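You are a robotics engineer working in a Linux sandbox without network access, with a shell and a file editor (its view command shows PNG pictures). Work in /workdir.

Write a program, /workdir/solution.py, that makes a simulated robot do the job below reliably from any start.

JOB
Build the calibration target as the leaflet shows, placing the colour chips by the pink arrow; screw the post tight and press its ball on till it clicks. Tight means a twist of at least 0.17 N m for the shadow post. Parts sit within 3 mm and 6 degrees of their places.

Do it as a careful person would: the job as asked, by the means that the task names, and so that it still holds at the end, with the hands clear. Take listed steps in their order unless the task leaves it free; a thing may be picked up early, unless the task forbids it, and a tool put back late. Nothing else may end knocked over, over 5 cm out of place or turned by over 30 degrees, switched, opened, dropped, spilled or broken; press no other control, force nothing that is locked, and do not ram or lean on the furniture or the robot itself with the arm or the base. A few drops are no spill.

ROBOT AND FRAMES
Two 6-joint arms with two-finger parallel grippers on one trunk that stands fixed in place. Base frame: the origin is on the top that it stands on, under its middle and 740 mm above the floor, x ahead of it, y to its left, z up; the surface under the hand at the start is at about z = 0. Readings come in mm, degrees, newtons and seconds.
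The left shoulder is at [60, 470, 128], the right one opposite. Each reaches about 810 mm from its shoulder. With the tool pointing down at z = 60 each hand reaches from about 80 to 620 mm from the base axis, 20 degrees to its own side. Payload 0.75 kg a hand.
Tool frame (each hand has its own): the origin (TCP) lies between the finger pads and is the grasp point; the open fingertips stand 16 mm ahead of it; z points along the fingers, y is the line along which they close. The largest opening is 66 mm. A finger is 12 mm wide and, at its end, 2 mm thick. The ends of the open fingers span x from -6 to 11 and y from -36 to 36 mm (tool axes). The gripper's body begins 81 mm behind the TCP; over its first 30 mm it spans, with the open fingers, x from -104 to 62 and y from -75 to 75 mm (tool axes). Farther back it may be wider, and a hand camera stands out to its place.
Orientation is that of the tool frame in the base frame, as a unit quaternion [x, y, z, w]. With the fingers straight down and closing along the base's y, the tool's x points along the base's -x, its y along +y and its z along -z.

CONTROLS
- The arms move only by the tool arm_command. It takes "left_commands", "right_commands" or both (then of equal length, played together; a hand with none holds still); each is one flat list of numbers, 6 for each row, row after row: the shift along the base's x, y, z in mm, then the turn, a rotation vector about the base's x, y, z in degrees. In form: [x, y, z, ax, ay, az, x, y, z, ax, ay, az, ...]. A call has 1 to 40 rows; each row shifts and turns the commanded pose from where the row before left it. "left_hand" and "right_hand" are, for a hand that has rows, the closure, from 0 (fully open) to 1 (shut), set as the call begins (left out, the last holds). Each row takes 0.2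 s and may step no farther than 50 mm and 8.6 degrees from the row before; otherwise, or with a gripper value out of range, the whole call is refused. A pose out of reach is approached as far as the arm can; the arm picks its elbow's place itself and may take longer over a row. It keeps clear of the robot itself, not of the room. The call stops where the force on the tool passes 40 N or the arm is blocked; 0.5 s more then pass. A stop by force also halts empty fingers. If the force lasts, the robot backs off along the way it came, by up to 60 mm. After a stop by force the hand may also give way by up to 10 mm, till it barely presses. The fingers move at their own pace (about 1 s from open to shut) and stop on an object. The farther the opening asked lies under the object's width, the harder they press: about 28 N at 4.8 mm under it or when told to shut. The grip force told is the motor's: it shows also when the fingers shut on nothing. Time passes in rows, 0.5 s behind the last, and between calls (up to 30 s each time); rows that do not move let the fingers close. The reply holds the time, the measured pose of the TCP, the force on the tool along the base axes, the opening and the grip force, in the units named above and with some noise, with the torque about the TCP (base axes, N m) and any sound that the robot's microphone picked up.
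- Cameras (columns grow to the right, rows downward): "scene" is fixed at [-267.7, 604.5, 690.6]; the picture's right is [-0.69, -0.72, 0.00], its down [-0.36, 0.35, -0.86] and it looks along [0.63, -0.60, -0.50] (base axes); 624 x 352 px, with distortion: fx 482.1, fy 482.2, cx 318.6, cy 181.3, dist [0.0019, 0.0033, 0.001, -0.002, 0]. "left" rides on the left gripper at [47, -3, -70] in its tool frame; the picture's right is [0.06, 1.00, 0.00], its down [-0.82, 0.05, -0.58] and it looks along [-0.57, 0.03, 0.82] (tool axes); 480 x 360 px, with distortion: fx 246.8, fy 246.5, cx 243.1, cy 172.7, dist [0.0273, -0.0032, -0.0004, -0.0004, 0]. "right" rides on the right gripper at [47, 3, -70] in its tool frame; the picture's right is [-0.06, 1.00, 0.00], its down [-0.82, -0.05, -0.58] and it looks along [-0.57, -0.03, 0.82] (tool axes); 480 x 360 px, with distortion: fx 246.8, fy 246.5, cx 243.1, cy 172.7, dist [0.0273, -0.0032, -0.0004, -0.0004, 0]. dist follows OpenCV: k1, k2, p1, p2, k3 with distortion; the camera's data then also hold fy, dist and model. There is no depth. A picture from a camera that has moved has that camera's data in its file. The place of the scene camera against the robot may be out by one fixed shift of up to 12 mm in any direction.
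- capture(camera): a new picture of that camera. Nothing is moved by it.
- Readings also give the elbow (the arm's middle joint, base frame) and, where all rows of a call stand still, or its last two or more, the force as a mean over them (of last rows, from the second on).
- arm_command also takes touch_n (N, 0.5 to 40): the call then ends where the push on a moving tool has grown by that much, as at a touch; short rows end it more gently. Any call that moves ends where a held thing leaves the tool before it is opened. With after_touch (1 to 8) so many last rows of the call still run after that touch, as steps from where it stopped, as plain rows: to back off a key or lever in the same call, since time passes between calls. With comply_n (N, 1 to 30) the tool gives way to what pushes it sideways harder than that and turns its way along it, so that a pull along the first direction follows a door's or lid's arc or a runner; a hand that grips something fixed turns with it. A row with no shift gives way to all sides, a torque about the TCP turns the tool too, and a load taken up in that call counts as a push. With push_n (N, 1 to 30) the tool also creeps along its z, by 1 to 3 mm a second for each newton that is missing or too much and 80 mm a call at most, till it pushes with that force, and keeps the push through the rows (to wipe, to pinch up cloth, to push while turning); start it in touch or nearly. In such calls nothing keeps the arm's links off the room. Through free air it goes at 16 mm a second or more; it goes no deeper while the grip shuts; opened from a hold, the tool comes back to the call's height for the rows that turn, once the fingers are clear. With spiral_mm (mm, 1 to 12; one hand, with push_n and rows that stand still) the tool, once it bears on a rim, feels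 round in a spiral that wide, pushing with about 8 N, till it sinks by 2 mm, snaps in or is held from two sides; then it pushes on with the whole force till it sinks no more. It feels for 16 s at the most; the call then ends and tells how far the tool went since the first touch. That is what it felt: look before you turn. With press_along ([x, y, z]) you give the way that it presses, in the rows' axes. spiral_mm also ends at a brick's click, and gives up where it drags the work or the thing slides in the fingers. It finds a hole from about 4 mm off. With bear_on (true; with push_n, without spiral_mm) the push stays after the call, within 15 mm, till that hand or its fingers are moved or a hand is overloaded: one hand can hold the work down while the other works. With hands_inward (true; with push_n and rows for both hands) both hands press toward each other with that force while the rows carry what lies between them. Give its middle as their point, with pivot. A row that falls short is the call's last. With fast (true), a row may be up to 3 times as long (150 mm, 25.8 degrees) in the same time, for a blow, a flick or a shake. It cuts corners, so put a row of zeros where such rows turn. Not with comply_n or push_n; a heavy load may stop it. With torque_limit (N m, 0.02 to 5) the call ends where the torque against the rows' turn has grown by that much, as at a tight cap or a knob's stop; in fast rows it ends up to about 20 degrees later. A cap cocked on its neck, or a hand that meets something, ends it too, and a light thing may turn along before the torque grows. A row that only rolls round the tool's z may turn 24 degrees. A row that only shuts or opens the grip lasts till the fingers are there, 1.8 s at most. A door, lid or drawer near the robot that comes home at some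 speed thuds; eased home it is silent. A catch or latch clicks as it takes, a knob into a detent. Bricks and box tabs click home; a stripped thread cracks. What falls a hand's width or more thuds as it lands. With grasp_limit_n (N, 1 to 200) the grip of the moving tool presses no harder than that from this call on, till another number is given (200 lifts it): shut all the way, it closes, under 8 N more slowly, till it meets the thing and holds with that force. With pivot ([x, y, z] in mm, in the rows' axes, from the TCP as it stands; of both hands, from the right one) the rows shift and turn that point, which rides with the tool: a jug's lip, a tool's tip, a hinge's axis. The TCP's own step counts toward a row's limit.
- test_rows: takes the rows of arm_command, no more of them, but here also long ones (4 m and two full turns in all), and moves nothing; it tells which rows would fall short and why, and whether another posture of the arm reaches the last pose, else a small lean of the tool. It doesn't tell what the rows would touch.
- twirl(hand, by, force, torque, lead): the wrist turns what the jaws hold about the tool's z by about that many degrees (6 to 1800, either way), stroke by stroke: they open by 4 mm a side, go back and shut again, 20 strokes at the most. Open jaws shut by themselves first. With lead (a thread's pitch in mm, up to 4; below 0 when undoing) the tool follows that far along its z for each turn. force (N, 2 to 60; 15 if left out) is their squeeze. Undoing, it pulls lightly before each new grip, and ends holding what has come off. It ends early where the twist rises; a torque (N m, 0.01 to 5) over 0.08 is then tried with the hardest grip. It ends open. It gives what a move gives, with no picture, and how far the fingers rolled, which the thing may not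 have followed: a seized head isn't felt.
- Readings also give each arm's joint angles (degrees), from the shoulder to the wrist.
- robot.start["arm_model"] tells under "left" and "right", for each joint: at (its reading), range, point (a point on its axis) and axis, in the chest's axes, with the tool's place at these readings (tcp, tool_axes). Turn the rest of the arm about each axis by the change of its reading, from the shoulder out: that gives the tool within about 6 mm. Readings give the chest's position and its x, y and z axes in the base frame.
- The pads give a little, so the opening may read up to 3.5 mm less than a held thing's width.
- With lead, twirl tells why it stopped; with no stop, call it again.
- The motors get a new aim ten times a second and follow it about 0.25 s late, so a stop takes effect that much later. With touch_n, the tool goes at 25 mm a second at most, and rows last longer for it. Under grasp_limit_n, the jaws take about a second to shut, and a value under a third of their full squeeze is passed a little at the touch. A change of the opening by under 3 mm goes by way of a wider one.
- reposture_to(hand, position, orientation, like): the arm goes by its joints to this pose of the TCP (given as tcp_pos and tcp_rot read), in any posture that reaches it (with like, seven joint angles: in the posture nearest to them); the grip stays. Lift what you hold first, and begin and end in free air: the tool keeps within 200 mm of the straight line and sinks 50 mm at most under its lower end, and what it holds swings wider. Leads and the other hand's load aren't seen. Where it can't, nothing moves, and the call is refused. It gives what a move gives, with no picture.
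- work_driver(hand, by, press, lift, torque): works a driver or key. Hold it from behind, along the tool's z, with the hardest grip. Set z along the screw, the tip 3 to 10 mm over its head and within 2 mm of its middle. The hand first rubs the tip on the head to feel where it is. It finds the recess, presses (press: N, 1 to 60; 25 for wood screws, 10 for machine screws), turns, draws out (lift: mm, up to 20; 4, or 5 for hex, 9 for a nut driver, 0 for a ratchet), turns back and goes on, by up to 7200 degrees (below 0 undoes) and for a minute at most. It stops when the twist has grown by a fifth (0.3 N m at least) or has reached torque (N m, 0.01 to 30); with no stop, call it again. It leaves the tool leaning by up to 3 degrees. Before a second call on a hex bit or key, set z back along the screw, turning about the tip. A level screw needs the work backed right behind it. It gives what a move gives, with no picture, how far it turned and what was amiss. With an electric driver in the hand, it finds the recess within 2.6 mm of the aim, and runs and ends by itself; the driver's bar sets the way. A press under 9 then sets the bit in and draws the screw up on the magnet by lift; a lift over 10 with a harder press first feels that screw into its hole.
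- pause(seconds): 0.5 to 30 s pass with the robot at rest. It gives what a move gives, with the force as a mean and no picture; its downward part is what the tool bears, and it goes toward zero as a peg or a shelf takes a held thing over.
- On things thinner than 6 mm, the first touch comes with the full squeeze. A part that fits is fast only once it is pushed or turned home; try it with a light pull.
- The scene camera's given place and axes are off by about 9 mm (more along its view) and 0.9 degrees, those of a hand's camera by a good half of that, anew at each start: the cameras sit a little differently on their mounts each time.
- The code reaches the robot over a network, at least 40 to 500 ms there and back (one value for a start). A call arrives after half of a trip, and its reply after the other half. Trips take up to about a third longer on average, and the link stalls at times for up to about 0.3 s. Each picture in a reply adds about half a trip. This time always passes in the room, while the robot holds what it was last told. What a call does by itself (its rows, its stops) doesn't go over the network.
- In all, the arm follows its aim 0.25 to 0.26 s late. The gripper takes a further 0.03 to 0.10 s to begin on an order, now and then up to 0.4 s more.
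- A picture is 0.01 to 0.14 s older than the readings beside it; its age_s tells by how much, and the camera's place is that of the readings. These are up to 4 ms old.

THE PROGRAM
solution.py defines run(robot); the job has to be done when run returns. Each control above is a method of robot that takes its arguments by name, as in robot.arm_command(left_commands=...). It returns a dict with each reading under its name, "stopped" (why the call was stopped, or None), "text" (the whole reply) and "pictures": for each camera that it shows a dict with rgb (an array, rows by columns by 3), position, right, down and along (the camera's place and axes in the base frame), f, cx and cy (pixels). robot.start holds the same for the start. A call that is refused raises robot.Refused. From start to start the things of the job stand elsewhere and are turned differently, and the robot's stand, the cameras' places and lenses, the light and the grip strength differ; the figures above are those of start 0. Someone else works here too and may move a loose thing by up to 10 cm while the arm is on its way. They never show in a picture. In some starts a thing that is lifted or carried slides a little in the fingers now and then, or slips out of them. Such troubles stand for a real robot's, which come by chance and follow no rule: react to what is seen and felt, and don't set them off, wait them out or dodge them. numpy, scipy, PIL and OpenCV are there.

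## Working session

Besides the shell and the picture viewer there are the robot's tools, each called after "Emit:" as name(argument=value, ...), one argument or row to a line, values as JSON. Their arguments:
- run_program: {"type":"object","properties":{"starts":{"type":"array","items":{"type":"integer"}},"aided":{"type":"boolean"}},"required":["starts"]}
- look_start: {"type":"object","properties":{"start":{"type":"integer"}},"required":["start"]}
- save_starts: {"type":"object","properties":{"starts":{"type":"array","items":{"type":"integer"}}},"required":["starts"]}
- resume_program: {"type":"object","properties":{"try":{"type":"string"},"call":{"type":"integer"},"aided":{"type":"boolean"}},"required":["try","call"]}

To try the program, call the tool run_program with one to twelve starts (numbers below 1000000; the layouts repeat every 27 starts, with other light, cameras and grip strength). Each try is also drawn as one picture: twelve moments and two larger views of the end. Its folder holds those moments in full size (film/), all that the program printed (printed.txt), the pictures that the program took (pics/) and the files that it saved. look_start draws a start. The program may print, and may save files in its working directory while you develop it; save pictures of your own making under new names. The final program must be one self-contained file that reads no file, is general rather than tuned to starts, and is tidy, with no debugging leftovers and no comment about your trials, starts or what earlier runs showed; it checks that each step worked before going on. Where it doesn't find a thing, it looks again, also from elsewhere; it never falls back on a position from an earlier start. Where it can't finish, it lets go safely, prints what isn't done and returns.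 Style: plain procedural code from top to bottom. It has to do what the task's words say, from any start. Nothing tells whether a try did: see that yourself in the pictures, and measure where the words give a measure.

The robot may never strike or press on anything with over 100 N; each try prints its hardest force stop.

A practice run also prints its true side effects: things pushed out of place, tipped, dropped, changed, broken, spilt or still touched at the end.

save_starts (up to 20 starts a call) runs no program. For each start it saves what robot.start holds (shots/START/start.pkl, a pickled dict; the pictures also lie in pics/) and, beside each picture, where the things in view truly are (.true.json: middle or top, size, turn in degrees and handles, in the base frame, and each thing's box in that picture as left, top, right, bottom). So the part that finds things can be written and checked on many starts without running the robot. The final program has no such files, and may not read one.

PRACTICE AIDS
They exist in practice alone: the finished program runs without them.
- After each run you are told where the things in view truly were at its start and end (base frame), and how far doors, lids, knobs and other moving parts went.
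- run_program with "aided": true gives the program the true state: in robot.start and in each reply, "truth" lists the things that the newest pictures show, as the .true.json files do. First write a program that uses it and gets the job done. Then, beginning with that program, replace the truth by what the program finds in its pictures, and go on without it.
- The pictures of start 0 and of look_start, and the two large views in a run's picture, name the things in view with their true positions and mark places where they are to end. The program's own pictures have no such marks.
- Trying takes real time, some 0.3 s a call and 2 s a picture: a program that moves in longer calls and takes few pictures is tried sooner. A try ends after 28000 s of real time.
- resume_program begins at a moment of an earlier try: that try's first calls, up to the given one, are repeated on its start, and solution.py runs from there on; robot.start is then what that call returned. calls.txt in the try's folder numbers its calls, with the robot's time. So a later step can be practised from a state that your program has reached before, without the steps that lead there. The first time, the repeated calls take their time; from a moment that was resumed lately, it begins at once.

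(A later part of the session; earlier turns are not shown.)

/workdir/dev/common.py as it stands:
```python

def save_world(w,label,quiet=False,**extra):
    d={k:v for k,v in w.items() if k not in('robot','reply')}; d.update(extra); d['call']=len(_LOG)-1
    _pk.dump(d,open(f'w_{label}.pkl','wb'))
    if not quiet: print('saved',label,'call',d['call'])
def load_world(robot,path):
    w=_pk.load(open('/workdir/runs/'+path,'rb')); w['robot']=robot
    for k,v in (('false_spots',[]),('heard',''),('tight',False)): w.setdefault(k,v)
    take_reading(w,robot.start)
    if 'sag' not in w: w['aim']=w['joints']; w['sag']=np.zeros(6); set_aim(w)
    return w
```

```bash
cd /workdir; cat dev/build.sh; wc -l src/*.py dev/*.py; cat src/10_core.py
```

```text
#!/bin/bash
# build.sh main.py : development build
cd /workdir; cat src/[0-8]*.py dev/common.py $@ dev/rec.py > solution.py; python3 -m py_compile solution.py && wc -l solution.py
   321 src/10_core.py
   204 src/20_vision.py
   206 src/30_plate.py
   102 src/40_parts.py
   220 src/50_search.py
   157 src/60_grasp.py
   137 src/70_handle.py
   278 src/80_fit.py
    81 src/85_run.py
    67 dev/ba.py
    11 dev/common.py
     4 dev/ed.py
    26 dev/exp1.py
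     4 dev/exp10.py
    22 dev/exp11.py
    26 dev/exp12.py
    16 dev/exp13.py
    43 dev/exp14.py
    31 dev/exp15.py
    38 dev/exp16.py
    21 dev/exp17.py
     5 dev/exp18.py
    27 dev/exp2.py
    19 dev/exp3.py
    14 dev/exp4.py
    23 dev/exp5.py
    64 dev/exp6.py
    24 dev/exp7.py
    12 dev/exp8.py
    18 dev/exp9.py
    56 dev/fing.py
     6 dev/g1.py
    10 dev/g2.py
    45 dev/g3.py
    18 dev/g4.py
    25 dev/g5.py
    23 dev/g6.py
    27 dev/g7.py
    29 dev/g8.py
    10 dev/g9.py
    10 dev/h1.py
    33 dev/h2.py
    13 dev/h3.py
    30 dev/h4.py
    11 dev/h5.py
    39 dev/kcal.py
    35 dev/kcal2.py
    25 dev/kin.py
     7 dev/m1.py
     7 dev/m2.py
    14 dev/m3.py
    13 dev/m4.py
     7 dev/m5.py
    12 dev/mont.py
    58 dev/off.py
    40 dev/play.py
    20 dev/prep.py
     9 dev/q.py
    38 dev/rec.py
    16 dev/sag.py
    13 dev/show.py
     6 dev/t1.py
    11 dev/t2.py
    10 dev/t3.py
    51 dev/t4.py
    15 dev/t5.py
    12 dev/t6.py
    17 dev/tab.py
    13 dev/u.py
     5 dev/v1.py
     5 dev/v2.py
    58 dev/vis0.py
  3123 total
"""Builds the calibration target: three rings, six colour chips, the shadow post and its ball.

Lengths are in mm, angles in degrees and poses are 4 x 4 matrices. The right hand does the work
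and is guided by its own camera, which is first calibrated on its fingers and on the plate.
The dict w holds all that is known about the robot and the table.
"""
import cv2
import numpy as np
from numpy.linalg import inv, norm
from scipy.ndimage import map_coordinates
from scipy.optimize import least_squares
from scipy.spatial.transform import Rotation

JOINTS = [0, 1, 3, 4, 5, 6]
DEAD_BAND = np.array([0.25, 0.53, 0.38, 0.10, 0.10, 0.22])
MAX_GAP = 66.0
UP = np.array([0.0, 0.0, 1.0])


class Mishap(Exception):
    """An attempt at a step went wrong."""


# ---------------------------------------------------------------- geometry

def pose(rotation=None, position=(0, 0, 0)):
    result = np.eye(4)
    if rotation is not None:
        result[:3, :3] = rotation
    result[:3, 3] = position
    return result


def turn(vector):
    return Rotation.from_rotvec(vector, degrees=True).as_matrix()


def turn_vector(rotation):
    return Rotation.from_matrix(rotation).as_rotvec(degrees=True)


def yawed(angle, position=(0, 0, 0)):
    return pose(turn([0, 0, angle]), position)


def shift(x, y, z):
    return pose(None, (x, y, z))


def from_six(six):
    return pose(turn(six[3:]), six[:3])


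def to_six(transform):
    return np.r_[transform[:3, 3], turn_vector(transform[:3, :3])]


def nudged(place, six):
    """The pose shifted along, and turned about, the axes of the frame that it is given in."""
    return pose(turn(six[3:]) @ place[:3, :3], place[:3, 3] + six[:3])


def difference(place, reference):
    return np.r_[place[:3, 3] - reference[:3, 3], turn_vector(place[:3, :3] @ reference[:3, :3].T)]


def apply(transform, points):
    return np.asarray(points, float) @ transform[:3, :3].T + transform[:3, 3]


def unit(vectors):
    return vectors / np.maximum(norm(vectors, axis=-1, keepdims=True), 1e-9)


def angle_between(a, b):
    return np.degrees(np.arccos(np.clip(unit(np.asarray(a, float)) @ unit(np.asarray(b, float)), -1, 1)))


def tilt_of(transform):
    return angle_between(transform[:3, 2], [0, 0, 1])


def hand_down(yaw, pitch=0.0, roll=0.0):
    """Tool axes with the fingers down; the camera looks toward yaw, and pitch raises its gaze."""
    return turn([0, 0, yaw]) @ turn([0, -pitch, 0]) @ turn([roll, 0, 0]) @ np.diag([-1.0, 1.0, -1.0])


def grid(*axes):
    return np.stack(np.meshgrid(*axes, indexing="ij"), -1).astype(float)


def circle(count):
    angles = np.arange(count) * 2 * np.pi / count
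    return np.c_[np.cos(angles), np.sin(angles), np.zeros(count)]


# ---------------------------------------------------------------- kinematics

def read_arm(start, side):
    model = start["arm_model"][side]
    chest = pose(Rotation.from_matrix(np.transpose(start["chest axes"])).as_matrix(), start["chest position"])
    tool = pose(Rotation.from_matrix(np.transpose(model["tool_axes"])).as_matrix(), model["tcp"])
    return {"at": np.array(model["at"])[JOINTS], "range": np.array(model["range"])[JOINTS],
            "points": apply(chest, model["point"])[JOINTS],
            "axes": unit(np.array(model["axis"])[JOINTS] @ chest[:3, :3].T), "tool": chest @ tool}


def chain(arm, joints):
    """Tool poses and their Jacobians for rows of joint angles."""
    frames = np.tile(np.eye(4), (len(joints), 1, 1))
    axes, points = [], []
    for j, (axis, point) in enumerate(zip(arm["axes"], arm["points"])):
        axes.append(frames[:, :3, :3] @ axis)
        points.append(frames[:, :3, :3] @ point + frames[:, :3, 3])
        step = np.tile(np.eye(4), (len(joints), 1, 1))
        step[:, :3, :3] = turn(np.outer(joints[:, j] - arm["at"][j], axis))
        step[:, :3, 3] = point - step[:, :3, :3] @ point
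        frames = frames @ step
    frames = frames @ arm["tool"]
    axes, points = np.stack(axes, 1), np.stack(points, 1)
    sweeps = np.radians(np.cross(axes, frames[:, None, :3, 3] - points))
    return frames, np.concatenate([sweeps, axes], 2).transpose(0, 2, 1)


def forward(arm, joints):
    frames = chain(arm, np.atleast_2d(joints))[0]
    return frames if np.ndim(joints) == 2 else frames[0]


def inverse(arm, targets, seeds):
    """Joint angles for a stack of tool poses, and whether each is reached."""
    joints = np.array(np.broadcast_to(seeds, (len(targets), 6)), float)
    for _ in range(25):
        frames, jacobian = chain(arm, joints)
        error = np.c_[targets[:, :3, 3] - frames[:, :3, 3],
                      turn_vector(targets[:, :3, :3] @ frames[:, :3, :3].transpose(0, 2, 1))]
        if np.abs(error).max() < 0.002:
            break
        across = jacobian.transpose(0, 2, 1)
        step = np.linalg.solve(across @ jacobian + 0.002 * np.eye(6), across @ error[..., None])[..., 0]
        joints += step * np.minimum(1, 25 / np.maximum(np.abs(step).max(1, keepdims=True), 1e-9))
    return joints, np.abs(error).max(1) < 0.05


def true_tool(w, joints=None):
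    """Where the tool really is at these joint readings."""
    return w["level"] @ forward(w["arm"], (w["joints"] if joints is None else joints) + w["offsets"])


def reach(w, targets):
    """Joint readings for a stack of true tool poses, and each one's room to the joint limits."""
    targets = inv(w["level"]) @ targets
    outward = targets[:, :2, 3] - 200 * targets[:, :2, 2] - w["arm"]["points"][0, :2]
    bearing = np.degrees(np.arctan2(outward[:, 1], outward[:, 0]))
    heading = np.degrees(np.arctan2(-targets[:, 0, 1], targets[:, 1, 1]))
    seeds = np.tile([0.0, 10, 85, 0, 80, 0], (len(targets), 1))
    seeds[:, 0], seeds[:, 5] = bearing, bearing - heading
    joints, reached = inverse(w["arm"], targets, seeds)
    joints = (joints - w["offsets"] + 180) % 360 - 180
    limits = w["arm"]["range"].copy()
    limits[2, 0], limits[3], limits[4, 0] = 37, (-80, 80), 12
    room = np.minimum(joints - limits[:, 0], limits[:, 1] - joints).min(1)
    return joints, np.where(reached, room, -99.0)


# ---------------------------------------------------------------- motion

def read_pose(reply, side):
    return pose(Rotation.from_quat(reply[side + "_tcp_rot"]).as_matrix(), reply[side + "_tcp_pos"])


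def take_reading(w, reply):
    seed = np.array(reply["right_joint angles"])[JOINTS]
    w["joints"] = inverse(w["arm"], read_pose(reply, "right")[None], seed)[0][0]
    w["gap"] = reply["right_finger_gap"]
    w["reply"] = reply
    w["heard"] += str(reply.get("heard", ""))
    return reply


def rows_between(poses):
    rows = []
    for a, b in zip(poses[:-1], poses[1:]):
        row = difference(b, a)
        count = int(max(norm(row[:3]) / 49, norm(row[3:]) / 8.5)) + 1
        rows += [row / count] * count
    return rows


def send(w, rows, gap=None, **options):
    if gap is not None:
        options["right_hand"] = float(np.clip(1 - gap / MAX_GAP, 0, 1))
    for first in range(0, len(rows), 40):
        reply = take_reading(w, w["robot"].arm_command(right_commands=np.ravel(rows[first:first + 40]).tolist(), **options))
        if reply["stopped"] or "out of reach" in reply["text"]:
            w["aim"] = w["joints"]
            break
    return reply


def set_aim(w):
    """Gives the arm its aim outright, so that the steps that follow start from a known pose."""
    aim = forward(w["arm"], w["aim"])
    take_reading(w, w["robot"].reposture_to(hand="right", position=aim[:3, 3].tolist(), like=w["reply"]["right_joint angles"],
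                                            orientation=Rotation.from_matrix(aim[:3, :3]).as_quat().tolist()))


def follow(w, path, gap=None, trust=1.0, **options):
    """Runs through rows of joint angles, aiming past each by the joints' sag and dead band.

    Trust is the share of the final miss that is taken for lasting sag, not for chance or contact.
    """
    before, sag = w["joints"], w["sag"]
    aims, expected, slack = [w["aim"]], before, w["aim"] - before - sag
    for joints in path:
        moving = np.abs(joints - expected) > 0.05
        slack = np.where(moving, np.sign(joints - expected) * DEAD_BAND, slack)
        if len(aims) == 1:
            aims.append(before + slack + sag)
        expected = np.where(moving, joints, expected)
        aims.append(expected + slack + sag)
    w["aim"] = aims[-1]
    reply = send(w, rows_between(forward(w["arm"], np.array(aims))), gap, **options)
    if w["aim"] is aims[-1]:
        lead = aims[-1] - w["joints"] - sag
        driven = np.abs(np.diff(np.vstack([before, path]), axis=0)).sum(0) > 0.3
        w["sag"] = sag + trust * (lead - np.where(driven, slack, np.clip(lead, -DEAD_BAND, DEAD_BAND)))
    return reply


def nearby_joints(w, tools):
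    joints, reached = inverse(w["arm"], inv(w["level"]) @ np.array(tools), w["joints"] + w["offsets"])
    if not reached.all():
        raise Mishap("a move is out of the arm's reach")
    return joints - w["offsets"]


def glide(w, target, step=15.0, **options):
    """Moves the tool along a straight line to a true pose."""
    here = true_tool(w)
    way = difference(target, here)
    count = int(max(norm(way[:3]) / step, norm(way[3:]) / 6)) + 1
    return follow(w, nearby_joints(w, [nudged(here, way * (i + 1) / count) for i in range(count)]), **options)


def arrive(w, target, way, point, within):
    """Comes to a pose along a way, with the play of every joint taken up.

    The run is repeated until a point of the tool frame ends near enough to its line.
    """
    start, goal = nearby_joints(w, [shift(*(-12 * way)) @ target, target])
    run = np.where(goal < start, -1, 1) * np.maximum(np.abs(goal - start), 0.5)
    for attempt in range(7):
        reply = follow(w, [goal - run * left for left in (1, 1, 0.7, 0.4, 0.15, 0)], trust=0.6 if attempt else 0.9)
        miss = apply(true_tool(w), point) - apply(target, point)
        if reply["stopped"] or norm(np.cross(miss, way)) < within * (1 + attempt / 8):
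            break
    return reply


def sweep(w, start, goal, step=42.0):
    """Joint angles from one posture to another, with the tool never dipping below its ends."""
    coarse = true_tool(w, np.linspace(start, goal, 21))
    length = norm(np.diff(coarse[:, :3, 3], axis=0), axis=1).max() * 20
    swing = norm(turn_vector(coarse[1:, :3, :3] @ coarse[:-1, :3, :3].transpose(0, 2, 1)), axis=1).max() * 20
    path = np.linspace(start, goal, int(max(length / step, swing / 7.8)) + 2)[1:]
    frames = true_tool(w, path)
    frames[:, 2, 3] = np.maximum(frames[:, 2, 3], coarse[[0, -1], 2, 3].min())
    lifted, reached = inverse(w["arm"], inv(w["level"]) @ frames, path + w["offsets"])
    return list(np.where((reached & (lifted[:, 2] > 33))[:, None], lifted - w["offsets"], path))


def raised(w, joints, height):
    """The posture with the tool that high, drawn in toward the shoulder if its reach needs that."""
    frame = true_tool(w, joints)
    if frame[2, 3] >= height:
        return joints
    inward = np.r_[unit(w["arm"]["points"][0, :2] - frame[:2, 3]), 0]
    options = [shift(*(inward * d + UP * (height - frame[2, 3]))) @ frame for d in (0, 10, 20, 35, 55, 80, -15, -30)]
    found, room = reach(w, np.array(options))
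    found[:, 5] = joints[5] + (found[:, 5] - joints[5] + 180) % 360 - 180
    return found[np.argmax(room > 0)] if (room > 0).any() else joints


def route(w, target, height, step=42.0):
    """Joint angles that lead up to a height, across, and down to a true pose."""
    goal, room = reach(w, target[None])
    if room[0] < 0:
        raise Mishap("a place is out of the arm's reach")
    stops = [w["joints"], raised(w, w["joints"], height), raised(w, goal[0], height), goal[0]]
    legs = [sweep(w, a, b, step) for a, b in zip(stops[:-1], stops[1:]) if np.abs(a - b).max() > 0.01]
    return np.array([joints for leg in legs for joints in leg + leg[-1:]][:-1] or [goal[0]])


def set_gap(w, gap, **options):
    return send(w, [np.zeros(6)], gap, **options)


def roll_to(w, angle, **options):
    """Turns the wrist alone."""
    path = np.linspace(w["joints"], np.r_[w["joints"][:5], angle], int(abs(angle - w["joints"][5]) / 8) + 2)
    return follow(w, path[1:], trust=0, **options)


def back_away(w, height=130):
    """Lifts the hand clear; an empty one first lets go of whatever it may have closed on."""
    if w["held"] is None:
        set_gap(w, w["gap"] + 16)
    follow(w, sweep(w, w["joints"], raised(w, w["joints"], height), 20))


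def park_left_arm(w):
    """Takes the left hand out to its own side, clear of the right arm."""
    arm = read_arm(w["robot"].start, "left")
    for _ in range(3):
        joints = np.array(w["reply"]["left_joint angles"])[JOINTS]
        if abs(joints[0]) < 15:
            return
        rows = rows_between(forward(arm, np.linspace(joints, [0, -5, 80, 0, 105, 0], 20)))
        take_reading(w, w["robot"].arm_command(left_commands=np.ravel(rows[:40]).tolist()))
    raise Mishap("the left arm does not get out of the way")
```

```bash
cd /workdir; cat src/20_vision.py src/30_plate.py
```

```text
# ---------------------------------------------------------------- camera

FINGER_BACK = np.array([[8.45, 1.72, 16], [15.76, 17.22, -20]])
FINGER_FACE = np.array([[-1.12, -0.22, 16], [-21.4, 5.5, -40]])
FINGER_BLADE = np.array([[8.45, -0.3, 16], [8.45, 1.72, 16], [-1.12, -0.3, 16], [19.8, 25.8, -40], [19.8, 5.5, -40],
                         [-21.4, 5.5, -40], [-21.4, 25.8, -40], [-32, 8.5, -70], [-32, 38, -70], [22, 38, -55]])
FINGER_ROOT = np.array([[25, 13, -37], [25, 60, -37], [25, 60, -55], [25, 8, -55], [5, 8, -55], [5, 60, -55]])


def reported_camera(picture):
    axes = np.column_stack([picture["right"], picture["down"], picture["along"]])
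    return pose(Rotation.from_matrix(axes).as_matrix(), picture["position"])


def project(view, points):
    """Pixels of points given in the base frame."""
    local = apply(inv(view["camera"]), points)
    depth = np.maximum(local[..., 2], 1.0)
    x, y = np.clip(local[..., 0] / depth, -2, 2), np.clip(local[..., 1] / depth, -2, 2)
    k1, k2, p1, p2, k3 = view["dist"]
    r = x * x + y * y
    gain = 1 + r * (k1 + r * (k2 + r * k3))
    return np.stack([view["cx"] + view["f"] * (x * gain + 2 * p1 * x * y + p2 * (r + 2 * x * x)),
                     view["cy"] + view["fy"] * (y * gain + p1 * (r + 2 * y * y) + 2 * p2 * x * y)], -1)


def sight_lines(view, pixels):
    matrix = np.array([[view["f"], 0, view["cx"]], [0, view["fy"], view["cy"]], [0, 0, 1.0]])
    flat = cv2.undistortPoints(np.reshape(pixels, (-1, 1, 2)).astype(float), matrix, np.array(view["dist"], float))
    return unit(np.c_[flat[:, 0], np.ones(len(flat))]) @ view["camera"][:3, :3].T


def sample(image, pixels):
    flat = np.reshape(pixels, (-1, 2)).T[::-1]
    if image.ndim == 2:
        return map_coordinates(image, flat, order=1, mode="nearest").reshape(pixels.shape[:-1])
    return np.stack([sample(image[..., c], pixels) for c in range(image.shape[2])], -1)


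def is_free(free, pixels):
    column, row = np.round(pixels[..., 0]).astype(int), np.round(pixels[..., 1]).astype(int)
    inside = (column >= 2) & (column < free.shape[1] - 2) & (row >= 2) & (row < free.shape[0] - 2)
    return inside & (free[np.where(inside, row, 0), np.where(inside, column, 0)] > 0)


def without(view, bodies, margin=2):
    """The view with the outlines of some convex bodies marked as hidden."""
    free = view["free"].copy()
    for points in bodies:
        hull = cv2.convexHull(np.round(project(view, points)).astype(np.int32))
        cv2.fillConvexPoly(free, hull, 0)
        cv2.polylines(free, [hull], True, 0, 2 * margin + 1)
    return dict(view, free=free)


def on_both_fingers(points, gap):
    return [(points + [0, gap / 2, 0]) * [1, side, 1] for side in (1, -1)]


def locate_view(w, view):
    """Gives a view its camera pose and finger mask under the present calibration."""
    view["tool"] = true_tool(w, view["joints"])
    view["camera"] = view["tool"] @ w["mount"]
    view["free"] = np.ones(view["grey"].shape, np.uint8)
    fingers = on_both_fingers(FINGER_BLADE, view["gap"]) + on_both_fingers(FINGER_ROOT, view["gap"])
    view["free"] = without(view, [apply(view["tool"], points) for points in fingers])["free"]
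    return view


def edge_field(colour):
    """The edges of a picture as complex numbers: their strength, and twice their direction."""
    logs = np.log(colour + 25)
    field = ((cv2.Sobel(logs, -1, 1, 0) + 1j * cv2.Sobel(logs, -1, 0, 1)) ** 2).mean(2)
    field /= np.abs(field) + 0.04
    return cv2.GaussianBlur(field.real, (0, 0), 0.8) + 1j * cv2.GaussianBlur(field.imag, (0, 0), 0.8)


def look(w):
    picture = w["robot"].capture(camera="right")["pictures"]["right"]
    tool = reported_camera(picture) @ inv(w["nominal_mount"])
    w["joints"] = inverse(w["arm"], tool[None], w["joints"])[0][0]
    colour = cv2.GaussianBlur(np.asarray(picture["rgb"], np.float32), (0, 0), 0.7)
    view = {key: picture[key] for key in ("f", "fy", "cx", "cy", "dist")}
    view.update(colour=colour, grey=cv2.cvtColor(colour, cv2.COLOR_RGB2GRAY), edges=edge_field(colour),
                joints=w["joints"], gap=w["gap"])
    return locate_view(w, view)


def laid_on(view, image, points):
    """The picture laid onto a grid of points, and which of them it shows."""
    pixels = project(view, points).astype(np.float32)
    flat = cv2.remap(image, pixels[..., 0], pixels[..., 1], cv2.INTER_LINEAR, borderMode=cv2.BORDER_REPLICATE)
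    return flat, is_free(view["free"], pixels)


def mosaic(views, images, points):
    """The mean of one image per view over a grid of points, with near and steep views counting most."""
    total, weight = 0.0, 1e-12
    for view, image in zip(views, images):
        flat, shown = laid_on(view, np.float32(image), points)
        sight = view["camera"][:3, 3] - points
        trust = shown * (sight[..., 2] / (sight ** 2).sum(-1)) ** 3
        total, weight = total + flat * trust, weight + trust
    return np.float32(total / weight)


# ---------------------------------------------------------------- fitting outlines to pictures
#
# An outline function takes the eye's place in a thing's own frame and gives rows of
# (point, direction along the edge, direction across it, sign). With sign 1 the picture gets
# brighter across the edge; with sign 0 any change of colour counts.

def edge_rows(points, along, across, sign):
    points = np.asarray(points, float)
    return np.c_[points, np.broadcast_to(along, points.shape), np.broadcast_to(across, points.shape),
                 np.full(len(points), float(sign))]


def measure_edges(view, place, outline, span):
    """Seeks each edge point across its edge: points, pixels found, normals and contrasts."""
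    rows = outline(apply(inv(place), view["camera"][:3, 3]))
    pixels = project(view, apply(place, rows[:, :3]))
    free = is_free(view["free"], pixels)
    rows, pixels = rows[free], pixels[free]
    along = unit(project(view, apply(place, rows[:, :3] + 0.1 * rows[:, 3:6])) - pixels)
    across = project(view, apply(place, rows[:, :3] + 0.1 * rows[:, 6:9])) - pixels
    normals = np.c_[-along[:, 1], along[:, 0]]
    normals *= np.where((normals * across).sum(1) < 0, -1, 1)[:, None]
    steps = np.arange(-span - 1.5, span + 1.6, 0.5)
    line = pixels[:, None] + steps[:, None] * normals[:, None]
    profile = sum(sample(view["colour"], line + side * along[:, None]) for side in (-1, 0, 1)) / 3
    change = profile[:, 4:] - profile[:, :-4]
    slope = np.where(rows[:, 9:] > 0, change.mean(2), norm(change, axis=2) / np.sqrt(3))
    steps = steps[2:-2]
    peak = (slope[:, 1:-1] >= slope[:, :-2]) & (slope[:, 1:-1] > slope[:, 2:]) & is_free(view["free"], line[:, 3:-3])
    merit = np.where(peak, slope[:, 1:-1], 0) * np.exp(-(steps[1:-1] / span) ** 2)
    best, index = merit.argmax(1) + 1, np.arange(len(rows))
    before, top, after = (slope[index, best + k] for k in (-1, 0, 1))
    offset = steps[best] + 0.25 * np.clip((before - after) / np.minimum(before - 2 * top + after, -1e-6), -1, 1)
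    contrast = np.where(merit.max(1) > 0, top, 0) / (profile.mean((1, 2)) + 25)
    return rows[:, :3], pixels + offset[:, None] * normals, normals, contrast


def fit_outline(views, guess, outline, spread, spans=(5, 3, 2), start=None):
    """Fits a thing's pose to its edges in several views, held near the guess by spread.

    Spread is the expected error along and about the views' axes. Gives the pose, the share of
    its visible edge points that lie on an edge of the picture, and the number of those points.
    """
    six = np.zeros(6) if start is None else difference(start, guess)
    prior = 1 / np.asarray(spread, float) ** 2
    share, count = 0.0, 0
    for span in spans:
        found = [measure_edges(view, nudged(guess, six), outline, span) for view in views]
        contrast = np.concatenate([edges[3] for edges in found])
        if len(contrast) < 6:
            return guess, 0.0, 0

        def misses(values):
            place = nudged(guess, values)
            return np.concatenate([((project(view, apply(place, points)) - pixels) * normals).sum(1)
                                   for view, (points, pixels, normals, _) in zip(views, found)])

        miss = misses(six)
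        jacobian = np.column_stack([(misses(six + 0.01 * axis) - miss) / 0.01 for axis in np.eye(6)])
        trust, step, left = np.clip((contrast - 0.02) / 0.06, 0, 1), np.zeros(6), miss
        for width in (span, span / 2, span / 3, span / 4):
            weight = trust / (1 + (left / width) ** 2) ** 2 / (0.45 * span) ** 2
            step = -np.linalg.solve(jacobian.T @ (jacobian * weight[:, None]) + np.diag(prior),
                                    jacobian.T @ (weight * miss) + prior * six)
            left = miss + jacobian @ step
        six = six + step
        good = trust * np.exp(-(left / 1.0) ** 2)
        share, count = good.mean(), good.sum()
    return nudged(guess, six), share, count


def match_outline(views, outline, axes, points):
    """How well the outline, turned by axes, lies on edges at each of some points near each other."""
    total, weight = 0.0, 12.0
    for view in views:
        place = pose(axes, points.mean(0))
        rows = outline(apply(inv(place), view["camera"][:3, 3]))
        along = project(view, apply(place, rows[:, :3] + 0.1 * rows[:, 3:6])) - project(view, apply(place, rows[:, :3]))
        pixels = project(view, points[:, None] + rows[:, :3] @ axes.T)
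        free = is_free(view["free"], pixels)
        at = np.where(free[..., None], np.round(pixels), 0).astype(int)
        total -= (free * view["edges"][at[..., 1], at[..., 0]] * (unit(along) @ [1, -1j]) ** 2).real.sum(1)
        weight += free.sum(1)
    return total / weight


def best_views(views, point, count=3):
    """The views that show the surroundings of a point best."""
    rated = []
    for view in views:
        sight = view["camera"][:3, 3] - point
        shown = is_free(view["free"], project(view, point + 18 * circle(6))).mean()
        if shown > 0.4 and sight @ view["camera"][:3, 2] < 0:
            rated.append((shown * sight[2] / (sight @ sight), view))
    rated.sort(key=lambda entry: -entry[0])
    return [view for rating, view in rated[:count] if rating > 0.4 * rated[0][0]]


# ---------------------------------------------------------------- the plate and the calibration
#
# The plate's frame has its origin at the foot of the stud and its x toward the pink arrow.

TABLE_AREA = (40, 560, -590, 200)
BOARD_TOP = 10.0
BOARD_HALF = (150.0, 280.0)
BOARD_PIN = (-97.0, -148.0, 0.0)
PLATE_THICKNESS = 16.0
PLATE_APOTHEM = 79.2
FRAME_HEIGHT = 5.0
STUD_HEIGHT = 24.0
POCKET_RADIUS = 60.0


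def table_grid(cell, z, border=0):
    x0, x1, y0, y1 = TABLE_AREA
    return grid(np.arange(x0 - border, x1 + border, cell), np.arange(y0 - border, y1 + border, cell), [z])[:, :, 0]


def pocket(index):
    return yawed(30 + 60 * index) @ shift(POCKET_RADIUS, 0, 0)


POCKET_SIDES = [pocket(index) @ yawed(90 * side) for index in range(6) for side in range(4)]


def plate_outline(eye):
    rows = []
    for side in POCKET_SIDES:
        out, along, middle = side[:3, 0], side[:3, 1], side[:3, 3]
        for half, facing, length in ((14.6, 1, 11), (11.15, -1, 7)):
            z = 0.0 if ((eye - middle) @ out - half) * facing > 0 else FRAME_HEIGHT
            points = middle + out * half + np.outer(np.linspace(-length, length, 6), along) + [0, 0, z]
            rows.append(edge_rows(points, along, out * facing, 1))
    for side in POCKET_SIDES[::4]:
        out, along = side[:3, 0], side[:3, 1]
        rows.append(edge_rows(out * PLATE_APOTHEM + np.outer([-38, -32, -26, -20, 20, 26, 32, 38], along), along, -out, 1))
    return np.vstack(rows)


def finger_outline(gap):
    rows = []
    for (a, b), outward in ((FINGER_BACK, [1, 1, 0]), (FINGER_FACE, [0, -1, 0])):
        for side, points in zip((1, -1), on_both_fingers(np.linspace(a, b, 18)[2:-2], gap)):
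            rows.append(edge_rows(points, unit(points[1] - points[0]), np.multiply(outward, [1, side, 1]), 1))
    return np.vstack(rows)


def mount_from_fingers(w, views):
    """The camera's pose in the tool frame, from the fingers that stand still in all the views."""
    colour = np.median([view["colour"] for view in views], axis=0).astype(np.float32)
    view = dict(views[0], colour=colour, camera=w["nominal_mount"], free=np.ones(colour.shape[:2], np.uint8))
    rows = finger_outline(views[0]["gap"])
    shifts = np.mgrid[-18:19:1.5, -10:11:1.5, -18:19:1.5].reshape(3, -1).T
    brightness = np.log(colour.mean(2) + 5)
    inner, outer = (sample(brightness, project(view, shifts[:, None] + rows[::2, :3] + side * rows[::2, 6:9]))
                    for side in (-1, 1))
    start = shift(*shifts[np.minimum(outer - inner, 0.8).sum(1).argmax()])
    about_lens = shift(*w["nominal_mount"][:3, 3])
    centred = rows - np.r_[about_lens[:3, 3], np.zeros(7)]
    place, share, _ = fit_outline([view], about_lens, lambda eye: centred, [8, 8, 8, 0.6, 0.6, 0.6],
                                  (6, 4, 3, 2, 2), start @ about_lens)
    return about_lens @ inv(place) @ w["nominal_mount"] if share > 0.5 else w["nominal_mount"]


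def plate_candidates(view):
    """Likely places of the plate in one view, by the pattern of its six dark frames."""
    cell = 2.0
    points = table_grid(cell, BOARD_TOP + PLATE_THICKNESS + 3, 100)
    flat, seen = laid_on(view, np.log(view["grey"] + 8), points)
    dark = np.clip(cv2.GaussianBlur(flat, (0, 0), 4) - cv2.GaussianBlur(flat, (0, 0), 1), -0.3, 0.3) * seen
    options = []
    for angle in range(0, 60, 5):
        pattern = np.zeros((101, 101), np.float32)
        for index in range(6):
            corners = apply(yawed(angle) @ pocket(index), [[13, 13, 0], [-13, 13, 0], [-13, -13, 0], [13, -13, 0]])
            cv2.polylines(pattern, [np.round((corners[:, 1::-1] / cell + 50) * 16).astype(np.int32)], True, 1, 2, shift=4)
        pattern = cv2.GaussianBlur(pattern, (0, 0), 1) - cv2.GaussianBlur(pattern, (0, 0), 4)
        score = cv2.filter2D(dark.astype(np.float32), -1, pattern)
        at = np.unravel_index(score.argmax(), score.shape)
        options.append((score[at], yawed(angle, [*points[at][:2], BOARD_TOP + PLATE_THICKNESS])))
    return [place for _, place in sorted(options, key=lambda option: -option[0])[:2]]


def plate_in_view(view, guess=None):
    """The plate's pose as this view sees it (up to its six-fold symmetry) and the fit's support."""
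    best = (None, 0.0)
    for start in ([] if guess is None else [guess]) + [None]:
        for place in [start] if start is not None else plate_candidates(view):
            place, share, count = fit_outline([view], place, plate_outline, [15, 15, 20, 5, 5, 5], (6, 4, 3, 2, 2))
            if share > 0.6 and count > max(best[1], 90):
                best = (place, count)
        if best[0] is not None:
            break
    return best


def nearest_sixth(place, reference):
    angle = to_six(inv(place) @ reference)[5]
    return place @ yawed(60 * np.round(angle / 60))


def turn_to_arrow(views, place):
    """The plate's pose with its x toward the pink arrow, or None if no arrow shows."""
    pinkness = np.zeros(6)
    for view in views:
        for k in range(6):
            pixels = project(view, apply(place @ yawed(60 * k), [[x, y, 1] for x in (68, 71, 74) for y in (-2, 0, 2)]))
            if is_free(view["free"], pixels).all():
                red, green, blue = np.median(sample(view["colour"], pixels), axis=0)
                pinkness[k] += (red - green) / (red + 10) > 0.25 and blue > 0.95 * green
    return place @ yawed(60 * pinkness.argmax()) if pinkness.max() > 0 else None


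def aimed_at(w, point, distance, yaw, pitch=0.0, roll=0.0, off_axis=22.0):
    """The tool pose whose camera sees the point from that far, that far off the tool's z."""
    axes = hand_down(yaw, pitch, roll)
    line = axes @ [-np.sin(np.radians(off_axis)), 0, np.cos(np.radians(off_axis))]
    return pose(axes, np.asarray(point) - line * distance - axes @ w["mount"][:3, 3])


def solve_calibration(w, sightings):
    """Finds the joints' offsets and the camera's mount from sightings (joints, plate in camera)."""
    joints = np.array([q for q, _ in sightings])
    seen = np.array([plate for _, plate in sightings])
    mount = w["finger_mount"]
    first = forward(w["arm"], joints[0] + w["offsets"]) @ mount @ seen[0]
    spread = np.r_[1, 0.6, 0.6, 3, 3, 3, 0.4, 0.3, 0.6, 0.3, 0.3, 0.5, np.full(6, 100)]

    def misses(values):
        places = inv(first @ from_six(values[12:])) @ forward(w["arm"], joints + values[:6]) @ from_six(values[6:12]) @ mount @ seen
        return np.r_[places[:, :3, 3].ravel() / 0.25, turn_vector(places[:, :3, :3]).ravel() / 0.12, values / spread]

    values = least_squares(misses, np.r_[w["offsets"], np.zeros(12)], loss="soft_l1").x
    w["offsets"], w["mount"], w["level"] = values[:6], from_six(values[6:12]) @ mount, np.eye(4)
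    plate = first @ from_six(values[12:])
    if tilt_of(plate) < 2:
        heading = np.degrees(np.arctan2(plate[1, 0], plate[0, 0]))
        height = PLATE_THICKNESS + (BOARD_TOP if plate[2, 3] > PLATE_THICKNESS + BOARD_TOP / 2 else 0)
        w["level"] = yawed(heading, [plate[0, 3], plate[1, 3], height]) @ inv(plate)
    else:
        w["level"] = shift(0, 0, -apply(plate, 88 * circle(6) - PLATE_THICKNESS * UP)[:, 2].min())
    w["plate"] = w["level"] @ plate


def calibrate(w):
    """Calibrates the arm and its camera on the plate, seen from many sides; gives those views."""
    middle = w["plate"][:3, 3]
    outward = middle[:2] - w["arm"]["points"][0, :2]
    bearing = np.degrees(np.arctan2(outward[1], outward[0]))
    sightings, views = [], []
    for yaw, pitch, roll, distance in ((-100, 0, 0, 215), (-100, -12, 15, 250), (-40, 20, 0, 215), (0, -12, 0, 250),
                                       (0, 0, -18, 220), (40, 18, 12, 230), (100, 0, 0, 215), (130, -14, 0, 230)):
        target = aimed_at(w, middle, distance, bearing + yaw, pitch, roll)
        if reach(w, target[None])[1][0] < 3 or target[0, 3] > 470:
            continue
        follow(w, sweep(w, w["joints"], reach(w, target[None])[0][0]), MAX_GAP)
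        view = look(w)
        place, _ = plate_in_view(view, w["plate"])
        if place is not None:
            place = nearest_sixth(place, w["plate"])
            if len(sightings) > 2 and norm(place[:3, 3] - w["plate"][:3, 3]) > 15:
                sightings, views = [], []
            sightings.append((view["joints"], inv(view["camera"]) @ place))
            views.append(view)
            solve_calibration(w, sightings)
            middle = w["plate"][:3, 3]
    plate = turn_to_arrow([locate_view(w, view) for view in views], w["plate"]) if len(sightings) >= 4 else None
    if plate is None:
        raise Mishap("the plate and its arrow did not show clearly")
    w["plate"] = plate
    pixels = [project(view, apply(plate, 32 * circle(12))) for view in views]
    w["white"] = np.median(np.vstack([sample(view["colour"], at[is_free(view["free"], at)])
                                      for view, at in zip(views, pixels)]), axis=0)
    return views


def survey(w):
    """Views that between them show the whole work area twice."""
    views = []
    for x, y, yaw, pitch in ((250, -400, 0, -25), (200, -280, 30, -25), (175, -50, 0, -18), (340, -200, 20, -10),
                             (300, -65, 120, -10), (440, -170, 170, -12), (440, -450, 90, -25), (300, -510, 90, -12)):
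        follow(w, route(w, pose(hand_down(yaw, pitch), (x, y, 235)), 180))
        views.append(look(w))
    return views


def find_plate(w, views):
    place, _ = max((plate_in_view(view) for view in views), key=lambda found: found[1])
    if place is not None:
        w["plate"] = place
    return place is not None


def new_world(robot):
    start = robot.start
    mount = inv(read_pose(start, "right")) @ reported_camera(start["pictures"]["right"])
    w = {"robot": robot, "arm": read_arm(start, "right"), "offsets": np.zeros(6), "level": np.eye(4),
         "sag": np.zeros(6), "nominal_mount": mount, "mount": mount, "parts": {}, "placed": [], "held": None,
         "false_spots": [], "heard": "", "tight": False}
    take_reading(w, start)
    w["aim"] = w["joints"]
    return w
```

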